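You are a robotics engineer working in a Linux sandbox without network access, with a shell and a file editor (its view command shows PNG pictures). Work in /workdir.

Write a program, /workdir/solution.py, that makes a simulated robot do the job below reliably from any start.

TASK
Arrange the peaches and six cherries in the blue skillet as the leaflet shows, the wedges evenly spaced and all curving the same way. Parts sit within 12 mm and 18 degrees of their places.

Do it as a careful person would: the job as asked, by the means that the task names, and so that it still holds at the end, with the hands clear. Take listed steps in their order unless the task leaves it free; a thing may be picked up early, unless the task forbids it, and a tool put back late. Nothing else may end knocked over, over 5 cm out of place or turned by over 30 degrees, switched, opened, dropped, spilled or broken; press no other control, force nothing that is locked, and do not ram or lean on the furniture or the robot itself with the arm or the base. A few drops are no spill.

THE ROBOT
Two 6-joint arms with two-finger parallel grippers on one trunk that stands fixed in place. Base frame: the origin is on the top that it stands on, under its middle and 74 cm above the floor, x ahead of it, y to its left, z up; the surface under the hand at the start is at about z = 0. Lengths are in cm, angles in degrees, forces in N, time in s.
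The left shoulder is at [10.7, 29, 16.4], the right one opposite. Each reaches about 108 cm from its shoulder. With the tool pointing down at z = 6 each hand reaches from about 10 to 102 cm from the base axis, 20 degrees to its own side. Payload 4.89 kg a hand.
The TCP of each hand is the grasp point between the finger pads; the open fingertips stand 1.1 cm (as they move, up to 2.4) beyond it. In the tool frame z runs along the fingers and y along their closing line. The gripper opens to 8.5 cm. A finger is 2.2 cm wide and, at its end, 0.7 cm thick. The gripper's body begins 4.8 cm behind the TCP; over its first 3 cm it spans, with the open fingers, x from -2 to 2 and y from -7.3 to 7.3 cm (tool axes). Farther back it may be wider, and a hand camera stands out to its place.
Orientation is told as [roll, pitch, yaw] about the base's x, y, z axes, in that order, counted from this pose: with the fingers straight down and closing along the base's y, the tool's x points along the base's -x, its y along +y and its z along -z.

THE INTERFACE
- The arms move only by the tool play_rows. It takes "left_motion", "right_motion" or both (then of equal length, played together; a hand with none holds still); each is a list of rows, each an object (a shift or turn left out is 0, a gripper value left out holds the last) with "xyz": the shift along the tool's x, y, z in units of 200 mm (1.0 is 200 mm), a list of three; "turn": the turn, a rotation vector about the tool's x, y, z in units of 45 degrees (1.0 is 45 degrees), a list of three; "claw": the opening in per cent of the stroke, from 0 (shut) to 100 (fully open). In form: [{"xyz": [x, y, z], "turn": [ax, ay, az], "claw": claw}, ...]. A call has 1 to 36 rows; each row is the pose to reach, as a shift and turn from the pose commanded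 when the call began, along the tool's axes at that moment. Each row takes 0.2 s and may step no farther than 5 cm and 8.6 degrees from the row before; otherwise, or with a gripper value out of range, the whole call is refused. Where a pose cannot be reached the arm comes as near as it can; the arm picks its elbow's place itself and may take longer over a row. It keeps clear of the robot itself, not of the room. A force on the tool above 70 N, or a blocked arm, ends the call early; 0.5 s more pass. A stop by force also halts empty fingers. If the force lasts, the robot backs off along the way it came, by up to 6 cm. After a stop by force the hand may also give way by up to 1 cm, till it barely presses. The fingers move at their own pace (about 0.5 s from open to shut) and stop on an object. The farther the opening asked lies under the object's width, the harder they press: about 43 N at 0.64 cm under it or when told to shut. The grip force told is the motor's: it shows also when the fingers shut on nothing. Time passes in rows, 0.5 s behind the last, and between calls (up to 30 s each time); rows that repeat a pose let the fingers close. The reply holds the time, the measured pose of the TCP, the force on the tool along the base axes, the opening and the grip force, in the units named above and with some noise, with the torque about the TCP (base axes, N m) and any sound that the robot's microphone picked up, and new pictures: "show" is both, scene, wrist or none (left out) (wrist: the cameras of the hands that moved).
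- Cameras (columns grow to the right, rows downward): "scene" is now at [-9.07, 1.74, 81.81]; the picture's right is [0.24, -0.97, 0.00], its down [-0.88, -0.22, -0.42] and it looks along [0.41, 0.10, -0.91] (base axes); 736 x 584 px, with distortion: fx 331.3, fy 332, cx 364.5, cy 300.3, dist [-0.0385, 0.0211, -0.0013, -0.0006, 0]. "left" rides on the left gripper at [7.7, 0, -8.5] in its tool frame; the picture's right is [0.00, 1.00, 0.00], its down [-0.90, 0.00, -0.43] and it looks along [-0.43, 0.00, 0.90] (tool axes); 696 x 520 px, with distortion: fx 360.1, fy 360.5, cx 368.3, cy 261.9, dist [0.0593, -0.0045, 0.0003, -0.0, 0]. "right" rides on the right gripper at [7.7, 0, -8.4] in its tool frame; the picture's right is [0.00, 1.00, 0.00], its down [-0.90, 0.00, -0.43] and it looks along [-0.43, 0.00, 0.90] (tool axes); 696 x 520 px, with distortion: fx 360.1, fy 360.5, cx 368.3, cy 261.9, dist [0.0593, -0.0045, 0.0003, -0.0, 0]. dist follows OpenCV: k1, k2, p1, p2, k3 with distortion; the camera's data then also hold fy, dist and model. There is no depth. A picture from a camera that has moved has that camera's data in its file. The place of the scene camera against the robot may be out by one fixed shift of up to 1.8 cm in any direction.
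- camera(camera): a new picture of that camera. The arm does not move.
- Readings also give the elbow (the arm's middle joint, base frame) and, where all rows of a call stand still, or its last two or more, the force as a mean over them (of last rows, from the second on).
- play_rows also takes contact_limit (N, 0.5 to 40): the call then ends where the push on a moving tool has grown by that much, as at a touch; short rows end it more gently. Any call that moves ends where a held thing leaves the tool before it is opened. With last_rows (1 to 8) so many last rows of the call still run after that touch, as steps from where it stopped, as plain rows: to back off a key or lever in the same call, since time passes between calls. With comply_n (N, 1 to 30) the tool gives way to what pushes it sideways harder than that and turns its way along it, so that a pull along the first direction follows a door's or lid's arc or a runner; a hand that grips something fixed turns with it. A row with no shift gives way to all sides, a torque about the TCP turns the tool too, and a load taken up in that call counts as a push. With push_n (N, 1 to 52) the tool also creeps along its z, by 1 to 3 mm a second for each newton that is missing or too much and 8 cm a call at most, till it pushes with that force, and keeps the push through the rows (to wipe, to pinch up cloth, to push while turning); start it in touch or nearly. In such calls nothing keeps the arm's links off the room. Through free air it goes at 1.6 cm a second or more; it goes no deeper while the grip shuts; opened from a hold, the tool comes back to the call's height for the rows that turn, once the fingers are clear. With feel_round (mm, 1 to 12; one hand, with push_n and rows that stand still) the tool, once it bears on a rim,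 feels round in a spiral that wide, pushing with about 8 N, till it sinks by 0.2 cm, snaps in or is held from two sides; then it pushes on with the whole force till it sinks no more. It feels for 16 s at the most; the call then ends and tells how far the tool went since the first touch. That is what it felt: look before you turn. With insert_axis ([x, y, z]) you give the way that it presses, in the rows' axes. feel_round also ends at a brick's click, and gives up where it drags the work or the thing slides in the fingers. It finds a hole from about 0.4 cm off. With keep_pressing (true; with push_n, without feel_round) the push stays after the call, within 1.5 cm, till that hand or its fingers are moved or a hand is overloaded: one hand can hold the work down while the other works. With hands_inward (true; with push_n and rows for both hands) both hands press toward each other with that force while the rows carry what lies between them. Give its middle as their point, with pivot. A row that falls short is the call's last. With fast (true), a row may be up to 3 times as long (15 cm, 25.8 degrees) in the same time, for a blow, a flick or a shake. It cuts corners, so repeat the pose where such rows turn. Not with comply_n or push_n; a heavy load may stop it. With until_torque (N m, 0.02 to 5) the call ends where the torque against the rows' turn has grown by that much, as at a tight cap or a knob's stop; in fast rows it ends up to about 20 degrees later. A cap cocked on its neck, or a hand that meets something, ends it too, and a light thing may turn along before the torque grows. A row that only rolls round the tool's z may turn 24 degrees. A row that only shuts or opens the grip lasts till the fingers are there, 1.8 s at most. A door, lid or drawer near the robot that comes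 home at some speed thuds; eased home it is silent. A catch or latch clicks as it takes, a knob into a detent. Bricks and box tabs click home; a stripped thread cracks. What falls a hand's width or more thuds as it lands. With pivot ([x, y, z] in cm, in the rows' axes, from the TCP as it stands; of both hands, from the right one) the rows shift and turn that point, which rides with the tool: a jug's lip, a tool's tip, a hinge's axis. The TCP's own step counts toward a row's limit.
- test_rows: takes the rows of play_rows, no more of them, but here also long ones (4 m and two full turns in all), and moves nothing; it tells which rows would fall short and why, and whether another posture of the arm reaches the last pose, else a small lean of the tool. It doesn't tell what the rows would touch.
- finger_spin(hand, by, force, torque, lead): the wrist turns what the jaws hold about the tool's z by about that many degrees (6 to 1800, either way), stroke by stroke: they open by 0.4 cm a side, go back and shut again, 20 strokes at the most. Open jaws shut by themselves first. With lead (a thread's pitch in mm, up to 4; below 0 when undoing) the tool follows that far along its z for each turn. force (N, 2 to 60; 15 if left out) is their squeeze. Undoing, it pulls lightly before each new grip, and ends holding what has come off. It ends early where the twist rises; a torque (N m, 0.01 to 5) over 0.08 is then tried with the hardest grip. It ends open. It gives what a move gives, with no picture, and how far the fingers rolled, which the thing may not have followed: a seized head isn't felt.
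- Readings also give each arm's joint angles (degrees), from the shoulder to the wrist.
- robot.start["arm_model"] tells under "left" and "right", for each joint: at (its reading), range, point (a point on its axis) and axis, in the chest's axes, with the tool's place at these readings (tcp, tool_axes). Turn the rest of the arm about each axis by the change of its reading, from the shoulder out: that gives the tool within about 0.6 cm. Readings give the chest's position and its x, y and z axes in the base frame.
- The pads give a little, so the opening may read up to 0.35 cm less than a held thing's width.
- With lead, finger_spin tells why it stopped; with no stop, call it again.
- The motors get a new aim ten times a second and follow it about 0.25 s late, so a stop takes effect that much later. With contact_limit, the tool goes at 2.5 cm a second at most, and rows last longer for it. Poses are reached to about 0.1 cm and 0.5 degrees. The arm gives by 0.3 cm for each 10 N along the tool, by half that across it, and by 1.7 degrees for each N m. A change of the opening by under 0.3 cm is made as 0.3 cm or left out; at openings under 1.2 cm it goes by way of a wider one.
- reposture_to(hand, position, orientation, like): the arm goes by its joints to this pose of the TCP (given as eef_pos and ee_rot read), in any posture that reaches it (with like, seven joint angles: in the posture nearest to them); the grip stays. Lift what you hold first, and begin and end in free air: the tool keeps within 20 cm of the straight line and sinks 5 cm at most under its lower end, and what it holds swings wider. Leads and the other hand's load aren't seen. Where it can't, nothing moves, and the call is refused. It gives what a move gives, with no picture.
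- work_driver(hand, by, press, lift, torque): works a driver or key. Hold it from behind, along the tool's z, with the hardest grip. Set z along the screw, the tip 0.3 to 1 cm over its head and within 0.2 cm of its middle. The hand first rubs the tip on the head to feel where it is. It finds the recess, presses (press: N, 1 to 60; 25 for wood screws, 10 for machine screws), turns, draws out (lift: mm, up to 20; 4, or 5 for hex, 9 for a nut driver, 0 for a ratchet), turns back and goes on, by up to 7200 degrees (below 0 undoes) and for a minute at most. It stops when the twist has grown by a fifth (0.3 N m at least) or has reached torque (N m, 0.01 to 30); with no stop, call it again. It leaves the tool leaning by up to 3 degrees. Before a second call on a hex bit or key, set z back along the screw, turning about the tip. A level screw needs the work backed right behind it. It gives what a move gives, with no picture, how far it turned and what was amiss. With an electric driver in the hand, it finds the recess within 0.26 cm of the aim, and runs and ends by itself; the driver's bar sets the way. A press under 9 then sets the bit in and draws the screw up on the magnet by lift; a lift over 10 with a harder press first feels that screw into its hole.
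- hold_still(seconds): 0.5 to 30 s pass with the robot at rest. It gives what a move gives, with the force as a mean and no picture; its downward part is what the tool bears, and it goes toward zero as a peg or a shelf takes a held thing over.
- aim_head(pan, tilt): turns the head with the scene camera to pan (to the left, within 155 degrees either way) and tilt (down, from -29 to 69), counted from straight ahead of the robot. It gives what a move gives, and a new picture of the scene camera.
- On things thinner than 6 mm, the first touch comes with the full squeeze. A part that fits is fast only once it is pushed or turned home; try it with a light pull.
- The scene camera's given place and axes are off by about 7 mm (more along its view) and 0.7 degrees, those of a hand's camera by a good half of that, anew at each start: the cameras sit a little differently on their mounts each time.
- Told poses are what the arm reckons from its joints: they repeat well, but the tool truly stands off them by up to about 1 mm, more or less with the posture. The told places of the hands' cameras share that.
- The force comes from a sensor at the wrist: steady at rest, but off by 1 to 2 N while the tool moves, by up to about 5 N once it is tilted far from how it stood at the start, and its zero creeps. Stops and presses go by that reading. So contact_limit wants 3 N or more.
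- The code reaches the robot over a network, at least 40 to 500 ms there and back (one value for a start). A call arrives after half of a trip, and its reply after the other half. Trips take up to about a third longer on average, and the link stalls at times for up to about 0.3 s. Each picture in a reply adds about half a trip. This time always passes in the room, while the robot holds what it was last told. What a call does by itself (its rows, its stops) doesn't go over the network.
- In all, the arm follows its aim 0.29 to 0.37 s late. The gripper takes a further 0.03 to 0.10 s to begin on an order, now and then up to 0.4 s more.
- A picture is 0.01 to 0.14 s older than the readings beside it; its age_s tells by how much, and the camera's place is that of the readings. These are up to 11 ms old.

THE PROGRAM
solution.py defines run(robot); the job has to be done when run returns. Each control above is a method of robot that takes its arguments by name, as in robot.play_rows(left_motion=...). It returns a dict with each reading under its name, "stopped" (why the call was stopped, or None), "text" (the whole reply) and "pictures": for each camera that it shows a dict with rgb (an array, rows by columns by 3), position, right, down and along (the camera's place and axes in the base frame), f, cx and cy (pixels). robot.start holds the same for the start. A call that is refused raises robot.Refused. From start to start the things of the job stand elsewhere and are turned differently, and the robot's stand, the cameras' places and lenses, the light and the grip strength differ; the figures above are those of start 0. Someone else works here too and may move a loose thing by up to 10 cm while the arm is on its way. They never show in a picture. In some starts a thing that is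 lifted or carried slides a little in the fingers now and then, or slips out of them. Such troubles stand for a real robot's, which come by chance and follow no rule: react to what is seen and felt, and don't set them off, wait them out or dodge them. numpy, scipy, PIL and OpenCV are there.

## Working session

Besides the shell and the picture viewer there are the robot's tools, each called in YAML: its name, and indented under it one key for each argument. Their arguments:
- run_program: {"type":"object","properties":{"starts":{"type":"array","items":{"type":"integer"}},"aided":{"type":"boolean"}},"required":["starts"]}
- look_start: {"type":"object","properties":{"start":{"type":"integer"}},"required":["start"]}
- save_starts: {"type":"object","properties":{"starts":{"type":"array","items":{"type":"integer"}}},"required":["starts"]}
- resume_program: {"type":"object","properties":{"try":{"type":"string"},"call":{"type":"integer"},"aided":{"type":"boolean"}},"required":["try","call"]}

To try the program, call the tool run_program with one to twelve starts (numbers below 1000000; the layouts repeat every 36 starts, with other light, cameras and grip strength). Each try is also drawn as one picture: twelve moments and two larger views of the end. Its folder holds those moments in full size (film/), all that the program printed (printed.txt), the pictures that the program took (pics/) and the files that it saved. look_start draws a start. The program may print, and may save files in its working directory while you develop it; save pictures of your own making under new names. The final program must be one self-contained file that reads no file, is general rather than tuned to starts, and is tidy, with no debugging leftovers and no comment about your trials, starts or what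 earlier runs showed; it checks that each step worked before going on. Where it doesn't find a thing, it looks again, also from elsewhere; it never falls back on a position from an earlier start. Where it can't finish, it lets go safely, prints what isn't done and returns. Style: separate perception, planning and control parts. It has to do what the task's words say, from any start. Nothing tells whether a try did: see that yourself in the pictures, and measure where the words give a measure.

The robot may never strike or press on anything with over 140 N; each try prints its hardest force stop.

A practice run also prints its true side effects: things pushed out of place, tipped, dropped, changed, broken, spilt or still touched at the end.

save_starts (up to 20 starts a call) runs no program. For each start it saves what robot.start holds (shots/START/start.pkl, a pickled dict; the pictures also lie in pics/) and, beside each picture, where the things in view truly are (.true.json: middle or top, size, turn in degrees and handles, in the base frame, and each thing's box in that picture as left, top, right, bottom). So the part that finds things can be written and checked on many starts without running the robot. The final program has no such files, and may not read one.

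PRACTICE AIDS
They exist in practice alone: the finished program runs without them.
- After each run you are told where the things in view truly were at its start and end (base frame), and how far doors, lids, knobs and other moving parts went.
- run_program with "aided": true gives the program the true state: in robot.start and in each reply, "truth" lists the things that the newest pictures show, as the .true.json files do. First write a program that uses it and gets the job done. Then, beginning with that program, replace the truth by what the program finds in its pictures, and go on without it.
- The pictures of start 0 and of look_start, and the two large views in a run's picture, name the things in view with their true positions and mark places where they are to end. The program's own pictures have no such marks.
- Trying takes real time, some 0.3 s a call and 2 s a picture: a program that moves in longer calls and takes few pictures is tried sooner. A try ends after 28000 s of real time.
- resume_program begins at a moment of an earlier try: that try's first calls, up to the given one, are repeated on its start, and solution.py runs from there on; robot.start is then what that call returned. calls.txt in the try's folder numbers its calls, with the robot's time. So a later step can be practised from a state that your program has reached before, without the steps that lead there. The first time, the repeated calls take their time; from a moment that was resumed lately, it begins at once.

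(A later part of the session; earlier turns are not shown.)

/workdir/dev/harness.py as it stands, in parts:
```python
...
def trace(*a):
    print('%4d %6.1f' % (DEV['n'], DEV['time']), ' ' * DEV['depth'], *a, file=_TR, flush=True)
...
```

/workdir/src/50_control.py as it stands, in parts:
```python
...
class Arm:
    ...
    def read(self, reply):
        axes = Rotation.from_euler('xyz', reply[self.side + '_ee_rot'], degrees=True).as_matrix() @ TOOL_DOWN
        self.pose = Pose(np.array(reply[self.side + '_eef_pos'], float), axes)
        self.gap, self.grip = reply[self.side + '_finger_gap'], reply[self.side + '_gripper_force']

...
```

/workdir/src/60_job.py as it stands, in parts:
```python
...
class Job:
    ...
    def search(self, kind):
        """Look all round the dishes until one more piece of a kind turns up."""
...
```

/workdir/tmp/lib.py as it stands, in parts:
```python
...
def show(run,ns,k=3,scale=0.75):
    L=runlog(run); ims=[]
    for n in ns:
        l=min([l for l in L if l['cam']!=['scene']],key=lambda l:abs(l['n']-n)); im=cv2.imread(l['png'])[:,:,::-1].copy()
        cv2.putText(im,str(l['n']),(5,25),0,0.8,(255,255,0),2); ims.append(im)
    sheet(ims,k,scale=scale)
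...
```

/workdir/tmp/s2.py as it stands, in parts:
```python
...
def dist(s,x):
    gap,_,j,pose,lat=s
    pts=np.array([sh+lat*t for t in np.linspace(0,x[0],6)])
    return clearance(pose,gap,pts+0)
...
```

```bash
cd /workdir && cat > tmp/ts.py <<'EOF'
import sys,re,glob,math
run=sys.argv[1]; a=int(sys.argv[2]) if len(sys.argv)>2 else 0; b=int(sys.argv[3]) if len(sys.argv)>3 else 1e9
L=[l.rstrip() for l in open(glob.glob('/workdir/runs/'+run)[0]+'/trace.txt')]
def tidy(s):
    s=re.sub(r'(-?\d+\.\d)\d',r'\1',s); s=re.sub(r'\s+',' ',s).replace('[ ','[').replace(' ]',']').replace('wedge[','w[').replace('roll ','r').replace('pitch ','p').replace('left','L').replace('right','R')
    return re.sub(r'(w\[\S+ \S+) 0\.9\]',r'\1]',s)
def xy(s): return [float(v) for v in re.findall(r'\[\s*(-?[\d.]+)\s+(-?[\d.]+)',s)[-1]]
def result(i,spot,stop='count'):
    best=None; n=0
    for l in L[i+1:]:
        if ' seen ' in l and math.dist(xy(l),spot)<5 and (best is None or math.dist(xy(l),spot)<math.dist(xy(best),spot)): best=l
        if ' count ' in l: break
    return tidy(best[best.index('seen')+5:]) if best else 'nothing new'
last=''
for i,l in enumerate(L):
    m=re.match(r'\s*(\d+)\s+[\d.]+\s+(.*)',l); n=int(m[1]); t=m[2]
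    if not a<=n<=b: continue
    nxt=re.sub(r'^\s*\d+\s+[\d.]+\s+','',next((x for x in L[i+1:] if not re.match(r'\s*\d+\s+[\d.]+\s+(\?|\. |clear)',x)),''))
    out=None
    if t.startswith(('THROWN','INJECTED')): out=t[:6]+' '+(result(i,xy(t)) if '[' in t else '')
    elif t.startswith('TROUBLE') and 'thrown' not in t: out=t[:110]
    elif t.startswith('work_on') and not t.endswith('None'):
        stop=any('as much as' in x for x in L[i+1:i+14] if ' . ' in x)
        out=t[8:]+' => '+result(i,xy(t))+' !'*stop
    elif t.startswith('turn_over') and nxt.startswith('take_by'):
        g=[x for x in L[i+1:i+22] if ' . ' in x]; put=next((x for x in L[i+1:i+30] if re.search(r'\d +put ',x)),None)
        out=t+' g%.1f'%max(float(re.search(r'grip ([\d.]+)',x)[1]) for x in g[:9])+(' => '+result(i,xy(put)) if put else '')
    elif t.startswith('park') and nxt.startswith('fetch'): out=t
    elif t.startswith('deliver'): out='deliver '+t.split()[1][0]+' '+' '.join(t.split()[-2:])
    elif t.startswith(('make_room','search','survey')): out=t
    if out and out!=last: print(n,tidy(out)[:230]); last=out
EOF
python3 tmp/ts.py 053_start0 480
```

```text
484 THROWN w[26.2 -2.7]/143 err 0.0 -180 tilt 155 z 1.5
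517 L w[26.2 -2.9]/143 slide[[27.2 -1.7 1.] tilt 0 gap 6.0 len 3.0 -> w[27.7 -0.3]/143] => w[26.1 -2.3]/146 err 0.1 179 tilt 155 z 1.5
541 L w[26.1 -2.3]/146 blade[[24.6 -4.4 1.4] tilt 18 gap 0.0 len 3.0 -> w[27.8 0.1]/146] => w[27.5 -0.0]/142 err 0.0 179 tilt 155 z 1.5
579 THROWN w[27.1 3.2]/59 err 0.0 0 tilt 25 z 1.5
612 L w[27.1 3.0]/59 slide[[27.9 2.5 1.] tilt 0 gap 6.0 len 5.0 -> w[29.6 -1.2]/59] => nothing new !
638 L w[26.6 2.9]/70 slide[[28.0 2.4 1.] tilt 0 gap 6.0 len 6.0 -> w[29.6 -2.2]/70] => w[27.6 0.9]/70 err 0.1 0 tilt 25 z 1.5 !
663 L w[27.6 0.9]/70 slide[[28.5 0.5 1.] tilt 0 gap 6.0 len 3.0 -> w[30.6 0.9]/70] => w[27.6 0.9]/76 err 0.1 -0 tilt 25 z 1.5
687 L w[27.6 0.9]/76 slide[[28.6 0.7 1.] tilt 0 gap 6.0 len 3.0 -> w[30.2 -0.5]/76] => w[27.6 0.7]/68 err 0.0 -1 tilt 25 z 1.5
711 L w[27.6 0.7]/68 slide[[28.5 0.3 1.] tilt 0 gap 6.0 len 3.0 -> w[30.6 0.7]/68] => w[27.8 0.9]/77 err 0.1 -1 tilt 25 z 1.5
735 L w[27.8 0.9]/77 slide[[28.8 0.7 1.] tilt 0 gap 6.0 len 3.0 -> w[29.3 -1.6]/77] => w[27.4 -0.6]/55 err 0.1 1 tilt 25 z 1.5
759 L w[27.4 -0.6]/55 slide[[28.3 -1.2 1.] tilt 0 gap 6.0 len 2.0 -> w[29.2 -1.6]/55] => w[27.5 -0.5]/54 err 0.1 -0 tilt 25 z 1.5
783 L w[27.5 -0.5]/54 slide[[28.3 -1.1 1.] tilt 0 gap 6.0 len 2.0 -> w[29.2 -1.5]/54] => w[27.5 -0.5]/54 err 0.0 0 tilt 25 z 1.5
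807 L w[27.5 -0.5]/54 slide[[27.6 -0.6 1.] tilt 0 gap 6.0 len 2.0 -> w[29.2 -1.5]/54] => w[27.6 -0.5]/59 err 0.1 1 tilt 25 z 1.5
831 L w[27.6 -0.5]/59 slide[[28.5 -1.0 1.] tilt 0 gap 6.0 len 2.0 -> w[29.4 -1.5]/59] => w[27.7 -0.4]/59 err 0.1 0 tilt 25 z 1.5
855 L w[27.7 -0.4]/59 slide[[28.5 -0.9 1.] tilt 0 gap 6.0 len 2.0 -> w[29.4 -1.4]/59] => w[27.7 -0.4]/60 err 0.2 1 tilt 25 z 1.5
879 L w[27.7 -0.4]/60 slide[[28.5 -0.9 1.] tilt 0 gap 6.0 len 2.0 -> w[29.4 -1.4]/60] => w[27.7 -0.2]/59 err 0.0 -0 tilt 25 z 1.5
904 L w[27.7 -0.2]/59 slide[[28.5 -0.7 1.] tilt 0 gap 6.0 len 2.0 -> w[29.4 -1.2]/59] => w[27.7 -0.1]/58 err 0.1 -2 tilt 25 z 1.5
930 L w[27.7 -0.1]/58 slide[[28.2 -0.3 1.] tilt 0 gap 6.0 len 2.0 -> w[29.4 -1.1]/58] => w[27.7 -0.2]/61 err 0.2 1 tilt 25 z 1.5
954 L w[27.7 -0.2]/61 slide[[28.2 -0.5 1.] tilt 0 gap 6.0 len 2.0 -> w[29.4 -1.2]/61] => w[27.7 -0.3]/61 err 0.2 1 tilt 25 z 1.5
978 L w[27.7 -0.3]/61 slide[[28.2 -0.5 1.] tilt 0 gap 6.0 len 2.0 -> w[29.4 -1.3]/61] => w[27.7 -0.0]/61 err 0.0 -0 tilt 25 z 1.5
1003 L w[27.7 -0.0]/61 slide[[29.0 -0.7 1.] tilt 0 gap 6.0 len 2.0 -> w[29.4 -1.0]/61] => w[27.7 -0.0]/61 err 0.0 0 tilt 25 z 1.5
1029 L w[27.7 -0.0]/61 slide[[29.0 -0.7 1.] tilt 0 gap 6.0 len 2.0 -> w[29.5 -1.0]/61] => w[27.7 -0.0]/61 err 0.0 0 tilt 25 z 1.5
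1053 L w[27.7 -0.0]/61 slide[[29.0 -0.7 1.] tilt 0 gap 6.0 len 2.0 -> w[29.5 -1.0]/61] => w[27.8 0.1]/61 err 0.0 0 tilt 25 z 1.5
1078 L w[27.8 0.1]/61 slide[[28.2 -0.0 1.] tilt 0 gap 6.0 len 2.0 -> w[29.5 -0.8]/61] => w[27.8 -0.0]/62 err 0.1 -0 tilt 25 z 1.5 !
1103 L w[27.8 -0.0]/62 slide[[28.3 -0.2 1.] tilt 0 gap 6.0 len 2.0 -> w[29.5 -1.0]/62] => w[27.8 0.2]/63 err 0.0 1 tilt 25 z 1.5
1128 L w[27.8 0.2]/63 slide[[29.1 -0.4 1.] tilt 0 gap 6.0 len 2.0 -> w[29.5 -0.7]/63] => w[27.8 -0.0]/63 err 0.2 1 tilt 25 z 1.5
1152 L w[27.8 -0.0]/63 slide[[28.6 -0.4 1.] tilt 0 gap 6.0 len 2.0 -> w[29.5 -1.0]/63] => w[27.8 0.2]/62 err 0.0 -0 tilt 25 z 1.5
1177 L w[27.8 0.2]/62 slide[[27.9 0.2 1.] tilt 0 gap 6.0 len 3.0 -> w[29.3 -2.3]/62] => w[27.5 -0.8]/43 err 0.1 1 tilt 25 z 1.5
1201 L w[27.5 -0.8]/43 slide[[28.2 -1.5 1.] tilt 0 gap 6.0 len 0.8 -> w[27.5 -0.8]/-2] => w[27.5 -0.8]/40 err 0.1 -0 tilt 25 z 1.5
1225 L w[27.5 -0.8]/40 slide[[28.1 -1.5 1.] tilt 0 gap 6.0 len 0.8 -> w[27.5 -0.8]/-5] => w[27.4 -0.8]/39 err 0.1 0 tilt 25 z 1.5
1249 L w[27.4 -0.8]/39 slide[[28.0 -1.6 1.] tilt 0 gap 6.0 len 0.8 -> w[27.4 -0.8]/-6] => w[27.4 -0.8]/38 err 0.0 -0 tilt 25 z 1.5
1273 L w[27.4 -0.8]/38 slide[[27.7 -1.2 1.] tilt 0 gap 6.0 len 0.4 -> w[27.4 -0.8]/-7] => w[27.3 -0.9]/37 err 0.1 -0 tilt 25 z 1.5
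1297 L w[27.3 -0.9]/37 slide[[27.6 -1.3 1.] tilt 0 gap 6.0 len 0.4 -> w[27.3 -0.9]/-8] => w[27.3 -0.8]/35 err 0.0 -0 tilt 25 z 1.5
1321 L w[27.3 -0.8]/35 slide[[27.8 -1.7 1.] tilt 0 gap 6.0 len 0.8 -> w[27.3 -0.8]/-10] => w[27.2 -0.8]/34 err 0.1 1 tilt 25 z 1.5
1345 L w[27.2 -0.8]/34 slide[[27.3 -0.9 1.] tilt 0 gap 6.0 len 2.0 -> w[29.2 -0.8]/34] => w[28.1 -0.1]/50 err 0.1 1 tilt 25 z 1.5
1369 L w[28.1 -0.1]/50 slide[[28.9 -0.7 1.] tilt 0 gap 6.0 len 2.0 -> w[30.1 -0.1]/50] => w[28.6 0.5]/67 err 0.0 1 tilt 25 z 1.5
1393 L w[28.6 0.5]/67 slide[[29.5 0.1 1.] tilt 0 gap 6.0 len 2.0 -> w[29.6 -1.2]/67] => w[28.3 -0.1]/50 err 0.0 0 tilt 25 z 1.5
1417 L w[28.3 -0.1]/50 slide[[29.1 -0.7 1.] tilt 0 gap 6.0 len 2.0 -> w[30.3 -0.1]/50] => w[28.8 0.3]/67 err 0.1 -0 tilt 25 z 1.5
1441 L w[28.8 0.3]/67 slide[[29.7 -0.0 1.] tilt 0 gap 6.0 len 2.0 -> w[29.8 -1.3]/67] => w[28.5 -0.3]/51 err 0.1 0 tilt 25 z 1.5
1465 L w[28.5 -0.3]/51 slide[[29.7 -1.2 1.] tilt 0 gap 6.0 len 1.0 -> w[29.4 -0.8]/51] => w[28.5 -0.3]/51 err 0.1 -0 tilt 25 z 1.5
1489 L w[28.5 -0.3]/51 blade[[26.4 1.4 1.0] tilt 0 gap 0.0 len 1.0 -> w[29.3 -0.9]/51] => nothing new
```

```bash
cd /workdir && python3 tmp/ts.py 053_start13; echo; python3 tmp/ts.py 053_start15 | grep -v deliver
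```

```text
2 survey
69 deliver r 0 0
100 deliver l 1 0
121 deliver l 1 9
140 deliver l 1 1
161 deliver l 1 8
163 TROUBLE the peach wedge slipped out of the jaws
205 deliver l 1 8
212 TROUBLE the peach wedge does not lie as it should
242 deliver l 1 2
267 THROWN w[30.5 -10.0]/-111 err 0.0 0 tilt 25 z 1.5
300 L w[30.5 -10.0]/-110 rake[[30.3 -9.9 1.7] tilt 18 gap 3.6 len 2.0 -> w[28.6 -9.3]/-110] => w[28.6 -9.2]/-107 err 0.0 1 tilt 25 z 1.5
338 THROWN w[31.2 -11.0]/-108 err 0.1 -180 tilt 155 z 1.5
371 L w[31.2 -11.1]/-108 rake[[30.7 -10.9 2.1] tilt 18 gap 3.6 len 1.0 -> w[30.2 -10.8]/-108] => w[30.4 -10.7]/-105 err 0.1 -179 tilt 155 z 1.5
409 THROWN w[31.6 -10.7]/-91 err 0.1 -0 tilt 25 z 1.5
442 L w[34.1 -9.1]/-81 slide[[32.7 -9.4 1.] tilt 0 gap 6.0 len 0.4 -> w[34.1 -9.1]/-66] => w[34.0 -8.9]/-66 err 0.1 180 tilt 155 z 1.5
466 L w[31.4 -10.4]/-90 rake[[31.1 -10.4 1.9] tilt 18 gap 3.6 len 2.0 -> w[29.4 -10.4]/-90] => w[29.3 -10.3]/-87 err 0.1 1 tilt 25 z 1.5
503 THROWN w[42.5 -4.2]/-6 err 0.0 1 tilt 25 z 1.5
549 L w[34.1 -9.0]/-67 slide[[33.1 -9.4 1.] tilt 0 gap 6.0 len 5.0 -> w[29.1 -9.0]/-67] => w[29.1 -9.]/-67 err 0.1 179 tilt 155 z 1.5
598 THROWN w[41.4 0.9]/33 err 0.1 2 tilt 25 z 1.5
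635 make_room L w[45.3 -3.5]/-48 r-50 p-3 w[37.9 4.0]/66
638 park L w[41.4 0.7]/32
676 make_room L w[45.3 -3.5]/-48 r-50 p-3 w[41.5 0.8]/30
679 park L w[40.5 -8.5]/-41
716 make_room L w[45.3 -3.5]/-48 r-50 p-3 w[40.5 -8.2]/-42
719 make_room R w[45.3 -3.5]/-48 r-50 p-3 w[40.5 -8.2]/-42
722 TROUBLE there is no way to bring a peach wedge
758 make_room R w[45.4 -3.5]/-47 r-50 p-6 w[40.7 -8.2]/-42
761 make_room L w[45.4 -3.5]/-47 r-50 p-6 w[40.7 -8.2]/-42
764 TROUBLE there is no way to bring a peach wedge
800 make_room L w[45.3 -3.3]/-46 r-35 p-9 w[40.6 -8.2]/-42
803 make_room R w[45.3 -3.3]/-46 r-35 p-9 w[40.6 -8.2]/-42
806 TROUBLE there is no way to bring a peach wedge

2 survey
104 THROWN w[29.0 13.1]/143 err 0.0 0 tilt 25 z 1.5
152 THROWN w[31.4 14.3]/-43 err 0.2 0 tilt 25 z 1.5
200 THROWN half[35.0 7.1 0.9]/60 err 0.0 0 tilt 0 z 2.1
233 L w[42.3 1.9]/-117 slide[[41.4 2.3 1.] tilt 0 gap 6.0 len 4.0 -> w[40.3 5.3]/-117] => w[42.6 3.0]/-134 err 0.1 178 tilt 155 z 1.5
257 L w[42.6 3.0]/-134 slide[[41.9 3.7 1.] tilt 0 gap 6.0 len 4.0 -> w[38.6 3.0]/-134] => w[41.3 1.7]/-106 err 0.1 -178 tilt 155 z 1.5
281 L w[41.3 1.7]/-106 slide[[41.2 1.8 1.] tilt 0 gap 6.0 len 3.0 -> w[38.7 3.2]/-106] => w[41.0 2.3]/-117 err 0.1 179 tilt 155 z 1.5
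305 L w[41.0 2.3]/-117 slide[[40.1 2.8 1.] tilt 0 gap 6.0 len 1.0 -> w[41.0 2.3]/-57] => w[40.9 2.0]/-111 err 0.1 -180 tilt 155 z 1.5
329 L w[40.9 2.0]/-111 slide[[39.9 2.4 1.] tilt 0 gap 6.0 len 1.0 -> w[40.9 2.0]/-51] => w[40.8 1.8]/-106 err 0.0 179 tilt 155 z 1.5
353 L w[40.8 1.8]/-106 slide[[39.4 2.3 1.] tilt 0 gap 6.0 len 1.1 -> w[40.8 1.8]/-61] => w[40.9 1.7]/-101 err 0.0 -180 tilt 155 z 1.5
378 L w[40.9 1.7]/-101 swivel[[41. 1.3 1.3] tilt 18 gap 2.7 len 0.3 -> w[40.9 1.7]/-76] => w[40.9 1.4]/-79 err 0.1 179 tilt 155 z 1.5
403 L w[40.9 1.4]/-79 slide[[40.0 1.2 1.] tilt 0 gap 6.0 len 3.0 -> w[38.3 -0.0]/-79] => w[41.1 1.1]/-68 err 0.1 -180 tilt 155 z 1.5 !
428 L w[41.1 1.1]/-68 blade[[43.7 2.2 1.0] tilt 0 gap 0.0 len 2.0 -> w[39.2 0.4]/-68] => w[39.2 0.3]/-68 err 0.1 179 tilt 155 z 1.5
525 THROWN w[32.5 14.8]/20 err 0.0 1 tilt 25 z 1.5
558 L w[32.6 14.7]/19 slide[[32.6 14.6 1.] tilt 0 gap 6.0 len 0.2 -> w[32.6 14.7]/94] => w[32.5 14.8]/19 err 0.0 0 tilt 25 z 1.5 !
582 L w[32.5 14.8]/19 slide[[32.6 14.6 1.] tilt 0 gap 6.0 len 0.2 -> w[32.5 14.8]/94] => w[32.5 14.7]/19 err 0.0 -0 tilt 25 z 1.5 !
606 L w[32.5 14.7]/19 slide[[32.7 14.2 1.] tilt 0 gap 6.0 len 4.0 -> w[36.0 12.7]/19] => w[33.3 14.7]/22 err 0.1 0 tilt 25 z 1.5 !
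634 TROUBLE the peach wedge does not lie as it should
676 L w[33.4 14.7]/22 swivel[[33.8 14.9 1.3] tilt 18 gap 2.7 len 0.4 -> w[33.4 14.7]/57] => w[33.5 14.9]/58 err 0.0 0 tilt 25 z 1.5
701 L w[33.5 14.9]/58 slide[[34.4 14.4 1.] tilt 0 gap 6.0 len 0.5 -> w[33.5 14.9]/88] => w[33.5 15.2]/44 err 0.0 -1 tilt 25 z 1.5 !
726 L w[33.5 15.2]/44 slide[[34.2 14.5 1.] tilt 0 gap 6.0 len 0.8 -> w[33.5 15.2]/89] => w[33.4 15.4]/44 err 0.0 -0 tilt 25 z 1.5 !
751 L w[33.4 15.4]/44 slide[[34.4 14.3 1.] tilt 0 gap 6.0 len 1.1 -> w[33.4 15.4]/89] => w[33.2 15.3]/75 err 0.0 -0 tilt 25 z 1.5 !
776 L w[33.2 15.3]/75 blade[[30.6 16.0 1.0] tilt 0 gap 0.0 len 2.0 -> w[35.2 14.8]/75] => w[35.2 14.8]/75 err 0.0 -0 tilt 25 z 1.5
833 THROWN w[29.0 12.5]/136 err 0.0 0 tilt 25 z 1.5
865 turn_over L w[27.5 15.4 1.1]/32 r-35 p9 g0.2
877 TROUBLE the jaws did not get the horns of the peach wedge
908 turn_over L w[27.9 15.7]/35 r-45 p9 g4.3 => w[43.5 43.3 0.5]/16 err 0.0 180 tilt 155 z 1.1
953 THROWN w[33.5 11.8]/14 err 0.8 176 tilt 121 z 2.2
986 L w[36.3 15.7]/153 slide[[36.4 15.8 1.] tilt 0 gap 6.0 len 4.0 -> w[39.8 13.7]/153] => w[39.7 13.5]/157 err 0.0 -0 tilt 25 z 1.5
1029 turn_over L w[33.2 11.1]/17 r-85 p-9 g4.3 => nothing new
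1076 THROWN w[39.3 7.7]/-126 r-80 p18 err 0.0 0 tilt 60 z 2.1
1109 L w[39.3 7.5]/-132 r-60 p15 fork[[41.3 11.7 1.8] tilt 18 gap 1.4 len 3.0 -> w[38.0 4.9]/-132] => w[38. 5.3]/-100 r-85 p12 err 0.1 1 tilt 60 z 2.1
1132 turn_over L w[38. 5.3]/-100 r-85 p12 g5.0 => w[43.5 34.1 0.5]/-156 err 0.0 -0 tilt 25 z 1.1
1189 THROWN w[34.4 -2.8]/-137 err 0.1 -2 tilt 25 z 1.5
1222 L w[34.4 -2.8]/-135 rake[[34.2 -2.6 1.5] tilt 18 gap 3.6 len 5.0 -> w[30.9 0.7]/-135] => w[30.6 0.7]/-147 err 0.0 -1 tilt 25 z 1.5
1260 THROWN w[26.5 3.8]/26 err 0.0 -178 tilt 155 z 1.5
```

```bash
cd /workdir && awk '$1>=780' runs/053_start13/trace.txt | grep -v -E " \. | \? " | cut -c1-150 | tail -32; python3 - <<'EOF'
exec(open('/workdir/tmp/lib.py').read())
show('053_start13',[790,794,798])
EOF
```

```text
 798  787.0    free right (wedge[45.37 -3.37  0.9 ]/-46 roll -35 pitch -9 wedge[44.39 -0.6   0.9 ]/17 roll -90 pitch -12) <8>
 800  787.0     turn_over right wedge[44.39 -0.6   0.9 ]/17 roll -90 pitch -12
 800  787.0      -> False
 800  787.0     park right wedge[44.39 -0.6   0.9 ]/17 roll -90 pitch -12
 800  787.0      -> False
 800  787.0     work_on right wedge[44.39 -0.6   0.9 ]/17 roll -90 pitch -12 None
 800  787.0      -> False
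 800  787.0     turn_over right wedge[45.37 -3.37  0.9 ]/-46 roll -35 pitch -9
 800  787.0      -> False
 800  787.0     park right wedge[45.37 -3.37  0.9 ]/-46 roll -35 pitch -9
 800  787.0      -> False
 800  787.0     work_on right wedge[45.37 -3.37  0.9 ]/-46 roll -35 pitch -9 None
 800  787.0      -> False
 800  787.0     -> False
 800  787.0    make_room left wedge[45.37 -3.37  0.9 ]/-46 roll -35 pitch -9 wedge[40.62 -8.27  0.9 ]/-42
 803  789.3     park left wedge[42.62 -4.35  0.9 ]/-8
 803  789.3      -> False
 803  789.3     park left wedge[44.39 -0.6   0.9 ]/17 roll -90 pitch -12
 803  789.3      -> False
 803  789.3     work_on left wedge[45.37 -3.37  0.9 ]/-46 roll -35 pitch -9 None
 803  789.3      -> False
 803  789.3     -> False
 803  789.3    make_room right wedge[45.37 -3.37  0.9 ]/-46 roll -35 pitch -9 wedge[40.62 -8.27  0.9 ]/-42
 806  791.1     park right wedge[42.62 -4.35  0.9 ]/-8
 806  791.1      -> False
 806  791.1     park right wedge[44.39 -0.6   0.9 ]/17 roll -90 pitch -12
 806  791.1      -> False
 806  791.1     work_on right wedge[45.37 -3.37  0.9 ]/-46 roll -35 pitch -9 None
 806  791.1      -> False
 806  791.1     -> False
 806  791.1    TROUBLE there is no way to bring a peach wedge
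 806  791.1  finish
```

View /workdir/tmp/a.png

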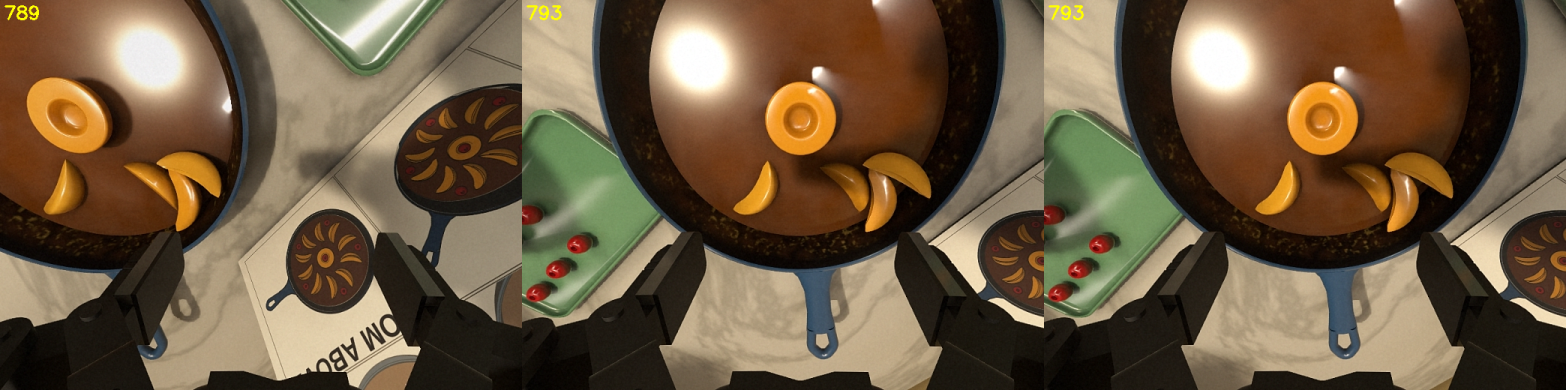

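```bash
cd /workdir && for r in 053_start0 053_start13 053_start15; do echo $r; grep -A5 "stroke slide" runs/$r/trace.txt | grep " \. " | awk '{for(i=1;i<=NF;i++){if($i=="gap"){z=$(i-1); g=$(i+1); f=$(i+3)}}; printf "%s%s/%s/%s ", (NR%5==1?"\n":""), z,g,f}' | head -12; echo; done
```

```text
053_start0

3.05]/7.13/0.1 2.87]/7.13/0.0 2.97]/6.07/2.0 3.07]/5.87/2.7 2.94]/6.01/6.4 
2.81]/7.03/0.1 2.62]/7.03/0.0 2.83]/6.01/3.6 2.83]/6.01/2.5 2.96]/7.13/0.1 
3.24]/7.10/0.0 3.02]/7.10/0.2 2.93]/6.01/1.3 2.93]/6.01/0.0 3.23]/7.10/0.0 
3.08]/7.03/0.0 2.86]/7.03/0.0 2.91]/6.01/1.6 ]/5.97/0.8 2.99]/5.97/0.7 
2.87]/7.03/0.1 2.65]/7.03/0.1 2.83]/6.04/2.8 2.83]/6.01/1.9 2.82]/6.01/3.4 
2.87]/7.10/0.1 2.69]/7.10/0.1 2.84]/6.07/0.1 2.85]/6.07/0.0 3.19]/7.10/0.1 
3.07]/7.10/0.1 2.85]/7.10/0.0 2.85]/6.01/0.0 2.87]/6.01/0.0 3.22]/7.10/0.0 
3.07]/7.10/0.1 2.87]/7.10/0.1 2.86]/6.01/0.0 2.85]/6.01/0.1 3.24]/7.10/0.1 
3.06]/7.10/0.1 2.89]/7.10/0.1 2.88]/6.01/0.0 2.82]/6.01/0.0 3.23]/7.10/0.1 
3.11]/7.10/0.0 2.91]/7.10/0.1 2.91]/6.01/0.1 2.85]/6.01/0.0 3.17]/7.10/0.1 
3.05]/7.10/0.1 2.87]/7.10/0.0 2.87]/6.01/0.1 2.85]/6.01/0.0 3.23]/7.10/0.1 

053_start13

3.04]/7.04/0.1 2.82]/7.04/0.0 2.85]/6.03/1.9 2.85]/6.01/1.5 3.15]/7.08/0.1 
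3.05]/7.04/0.0 2.84]/7.04/0.1 2.85]/6.01/2.1 2.88]/6.03/1.8 3.21]/7.08/0.2 
053_start15

3.19]/7.12/0.0 2.96]/7.12/0.1 2.97]/6.05/0.5 2.88]/6.00/0.1 3.24]/7.12/0.0 
3.08]/7.12/0.0 2.89]/7.12/0.0 2.93]/6.05/0.3 ]/6.00/0.1 3.25]/7.12/0.0 
3.14]/7.12/0.0 2.92]/7.12/0.0 2.94]/6.05/0.6 2.91]/6.00/0.1 ]/7.12/0.0 
3.15]/7.12/0.1 2.95]/7.12/0.2 2.97]/6.05/0.6 2.92]/6.00/0.0 3.27]/7.12/0.0 
3.13]/7.12/0.0 ]/7.12/0.0 2.92]/6.05/0.4 2.92]/6.00/0.0 3.28]/7.12/0.0 
3.11]/7.12/0.1 2.88]/7.12/0.0 2.91]/6.05/0.3 2.91]/6.00/0.1 3.24]/7.12/0.0 
3.14]/7.07/0.1 2.96]/7.07/0.1 2.97]/6.00/0.7 2.98]/6.00/0.1 2.87]/6.00/0.0 
3.57]/7.04/0.0 3.79]/7.04/0.1 3.79]/5.92/0.1 3.76]/5.92/0.1 4.03]/7.04/0.0 
3.39]/7.04/0.0 3.61]/7.04/0.0 3.61]/5.92/0.1 3.55]/5.92/0.0 3.84]/7.01/0.0 
3.52]/7.04/0.2 3.74]/7.04/0.0 3.74]/5.92/0.0 3.73]/5.92/0.0 4.07]/7.04/0.1 
3.05]/7.12/0.1 2.94]/7.12/0.2 2.93]/5.95/3.9 2.94]/5.79/1.5 2.85]/5.76/0.4 
```

```bash
cd /workdir; cp -r src tmp/src_v6; wc src/*; cat src/10_geometry.py src/20_things.py
```

```text
  120   475  3993 src/10_geometry.py
  149   731  6140 src/20_things.py
  176  1022  8476 src/30_pictures.py
  236  1514 12044 src/35_fruit.py
  574  3719 29714 src/40_planning.py
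  234  1113 10518 src/50_control.py
  374  1882 17971 src/60_job.py
 1863 10456 88856 total
"""Lay a peach half, ten peach wedges and six cherries in the skillet as the leaflet shows.

Lengths are in cm, angles in degrees, forces in N, places in the robot's base frame.
The parts of this file are: geometry, perception, planning, control and the job itself.
"""
import math
import re
from collections import Counter
from contextlib import suppress
from dataclasses import dataclass, field, replace
from functools import cached_property, partial
from itertools import islice, product, starmap

import cv2
import numpy as np
from scipy.optimize import least_squares
from scipy.spatial.transform import Rotation

# ======================================================================================
# Geometry
# ======================================================================================

X_AXIS, Y_AXIS, UP = np.eye(3)
TOOL_DOWN = np.diag([-1.0, 1.0, -1.0])


def turn(axis, degrees):
    """The rotation about a unit axis."""
    x, y, z = axis
    cross = np.array([[0, -z, y], [z, 0, -x], [-y, x, 0]])
    angle = math.radians(degrees)
    return np.eye(3) + math.sin(angle) * cross + (1 - math.cos(angle)) * cross @ cross


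def heading(degrees):
    """The level unit vector at this bearing."""
    return np.array([math.cos(math.radians(degrees)), math.sin(math.radians(degrees)), 0.0])


def bearing(vector):
    return math.degrees(math.atan2(vector[1], vector[0]))


def wrap(degrees):
    return (degrees + 180) % 360 - 180


def apart(a, b):
    """The level distance between two points."""
    return math.hypot(a[0] - b[0], a[1] - b[1])


def tipping(back):
    """The least rotation that brings the vertical onto the unit vector `back`."""
    axis = np.cross(UP, back)
    sine = np.linalg.norm(axis)
    return np.eye(3) if sine < 1e-9 else turn(axis / sine, math.degrees(math.atan2(sine, back[2])))


@dataclass
class Pose:
    """A place of the TCP and the tool's axes (the columns of R)."""
    p: np.ndarray
    R: np.ndarray

    def shifted(self, shift):
        return Pose(self.p + shift, self.R)

    def raised(self, height):
        return self.shifted(UP * height)

    def to_base(self, points):
        return self.p + np.asarray(points) @ self.R.T

    @property
    def back(self):
        """The direction from the fingertips to the wrist."""
        return -self.R[:, 2]

    @property
    def spin(self):
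        """The yaw that the tool would have if it were stood upright."""
        return bearing(tipping(self.back).T @ -self.R[:, 0])


def mismatch(a, b):
    """How far two poses differ, five degrees counting as a centimetre."""
    return np.linalg.norm(a.p - b.p) + math.degrees(Rotation.from_matrix(a.R.T @ b.R).magnitude()) / 5


def tool_axes(spin, tilt=0.0, toward=0.0):
    """The tool spun about the vertical, then tilted with its wrist toward a bearing."""
    return turn(heading(toward + 90), tilt) @ turn(UP, spin) @ TOOL_DOWN


def around(count):
    """So many level unit vectors, evenly spread from bearing 0."""
    angles = np.linspace(0, 2 * math.pi, count, endpoint=False)
    return np.column_stack([np.cos(angles), np.sin(angles), np.zeros(count)])


def inside_by(polygon, point):
    """How far a point lies inside a level polygon; below zero if it lies outside."""
    return cv2.pointPolygonTest(np.float32(polygon[:, :2]), (float(point[0]), float(point[1])), True)


def convex_outline(points):
    """The corners of the level hull of these points, counterclockwise."""
    return points[cv2.convexHull(np.float32(points[:, :2]), returnPoints=False)[:, 0]] * [1, 1, 0]


def outward_normals(outline):
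    sides = np.roll(outline, -1, axis=0) - outline
    return np.cross(sides, UP) / np.linalg.norm(sides, axis=1)[:, None]


def along_outline(polygon, spacing):
    """Points on the sides of a closed polygon, no farther apart than the spacing."""
    return np.vstack([np.linspace(a, b, math.ceil(apart(a, b) / spacing) + 1)
                      for a, b in zip(polygon, np.roll(polygon, -1, axis=0))])


# ======================================================================================
# The things and the leaflet's pattern
# ======================================================================================

RIM_RADIUS, RIM_HEIGHT, RIM_WIDTH = 13.52, 4.5, 0.35
CARAMEL_RADIUS, CARAMEL_HEIGHT = 12.15, 0.9
HANDLE_REACH, HANDLE_HEIGHT, HANDLE_TOP = 25.8, 4.5, 5.9
TRAY_FLOOR, TRAY_RIM_HEIGHT = 0.5, 1.3
STRAYING = 12.0  # how far from the dishes fruit is looked for


def wedge_surface():
    """A wedge that lies on a cut face, its length along x and its rounded back toward +y."""
    x = np.linspace(-3.0, 3.0, 13)[:, None]
    outer = np.sqrt(3.24 ** 2 - x ** 2) - 0.68
    inner = np.minimum(outer, 0.63 * (1 - (x / 3.0) ** 2))
    radius = np.hstack([inner, (inner + outer) / 2, outer, outer, outer, outer, (inner + outer) / 2, inner])
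    angle = np.radians([0, 0, 0, 17, 33, 50, 50, 50])
    return np.dstack([x + 0 * radius, radius * np.cos(angle) - 1.28, radius * np.sin(angle)])


def round_surface(profile):
    """The body that a list of (radius, height) sweeps about the vertical."""
    return np.array([around(20) * radius + UP * height for radius, height in profile])


@dataclass(frozen=True, eq=False)
class Kind:
    """A kind of fruit: its shape (as rings of points) and the openings of the jaws for it."""
    name: str
    surface: np.ndarray
    middle: float
    least_area: float
    least_agreement: float
    open_gap: float
    near_gap: float
    held_gap: float
    asked_gap: float
    release_gap: float


HALF = Kind('peach half', round_surface([(0.9, 0), (1.9, 0.6), (2.55, 1.4), (2.8, 2.3), (1.5, 2.3)]),
            middle=1.2, least_area=11.5, least_agreement=0.4,
            open_gap=7.0, near_gap=5.8, held_gap=5.1, asked_gap=4.7, release_gap=6.6)
WEDGE = Kind('peach wedge', wedge_surface(),
             middle=0.6, least_area=2.5, least_agreement=0.5,
             open_gap=3.0, near_gap=1.9, held_gap=1.55, asked_gap=1.25, release_gap=2.4)
CHERRY = Kind('cherry', round_surface([(0.35, 0), (0.72, 0.35), (0.87, 0.85), (0.72, 1.35), (0.35, 1.65)]),
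              middle=0.85, least_area=0.6, least_agreement=0.25,
              open_gap=2.8, near_gap=2.15, held_gap=1.7, asked_gap=1.45, release_gap=2.3)
HOLLOW_RADIUS, HOLLOW_FLOOR = 1.5, 1.4


@dataclass(eq=False)
class Piece:
    """A piece of fruit, or a place for one. `at` lies under its middle, level with its lowest point.

    A piece lies askew if it is propped up or turned over. A wedge can rest on its rounded back like a boat.
    """
    kind: Kind
    at: np.ndarray
    yaw: float = 0.0
    roll: float = 0.0
    pitch: float = 0.0
    askew: bool = False

    @property
    def is_boat(self):
        return self.kind is WEDGE and self.roll < -60

    @property
    def horns(self):
        """The two ends of a wedge."""
        return self.surface[[0, -1]].mean(axis=1)

    @property
    def points(self):
        return self.surface.reshape(-1, 3)

    @cached_property
    def surface(self):
        axes = turn(UP, self.yaw) @ turn(Y_AXIS, self.pitch) @ turn(X_AXIS, self.roll)
        shape = (self.kind.surface - UP * self.kind.middle) @ axes.T
        return shape + self.at - UP * shape[..., 2].min()


@dataclass
class Skillet:
    centre: np.ndarray
    handle: float

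    def place(self, kind, radius, angle):
        """A place on the caramel; the angle counts from the handle."""
        direction = self.handle + angle
        return Piece(kind, self.centre + radius * heading(direction) + UP * CARAMEL_HEIGHT, direction)


@dataclass
class World:
    """What is known of the worktop. A tray is given by its four corners."""
    skillet: Skillet
    trays: list = field(default_factory=list)
    pieces: list = field(default_factory=list)

    def pattern(self):
        """The places of the leaflet, grouped into its steps. The first cherry goes into the half's hollow."""
        middle = self.skillet.place(HALF, 0, 0)
        half = self.nearest(HALF, middle.at, 1.0) or middle
        return [[middle],
                [self.skillet.place(WEDGE, 7.8, angle) for angle in range(0, 360, 36)],
                [Piece(CHERRY, half.at + UP * 2.0)]
                + [self.skillet.place(CHERRY, 10.3, angle) for angle in range(18, 360, 72)]]

    def in_skillet(self, point):
        return apart(point, self.skillet.centre) < RIM_RADIUS

    def floor_at(self, point):
        if self.in_skillet(point):
            return CARAMEL_HEIGHT
        return TRAY_FLOOR if any(inside_by(tray, point) > 0 for tray in self.trays) else 0.0

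    def support_at(self, point, kind):
        """The height at which a piece rests here; a cherry may sit in the half's hollow."""
        half = self.nearest(HALF, point, HOLLOW_RADIUS) if kind is CHERRY else None
        return half.at[2] + HOLLOW_FLOOR if half else self.floor_at(point)

    def on_a_dish(self, point, margin=0.0):
        return (apart(point, self.skillet.centre) < RIM_RADIUS + margin
                or any(inside_by(tray, point) > -margin for tray in self.trays))

    def dishes_outline(self):
        """The convex outline round the skillet and the trays."""
        return convex_outline(np.vstack([self.skillet.centre + around(24) * (RIM_RADIUS + RIM_WIDTH), *self.trays]))

    def far_side(self):
        """Points on that part of the dishes' outline which faces away from the robot, toward the leaflet."""
        outline = self.dishes_outline()
        return np.array([point for point in along_outline(outline, 2.0) if inside_by(outline, point + X_AXIS) < -0.8])

    def may_hold_fruit(self, point):
        """Whether fruit may have strayed here: near the dishes, but not behind them, where the leaflet shows fruit."""
        abreast = min(self.far_side(), key=lambda edge: abs(edge[1] - point[1]))
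        return self.on_a_dish(point) or self.on_a_dish(point, STRAYING) and point[0] < abreast[0] + 1

    def nearest(self, kind, point, within):
        near = [piece for piece in self.pieces if piece.kind is kind and apart(piece.at, point) < within]
        return min(near, key=lambda piece: apart(piece.at, point), default=None)
```

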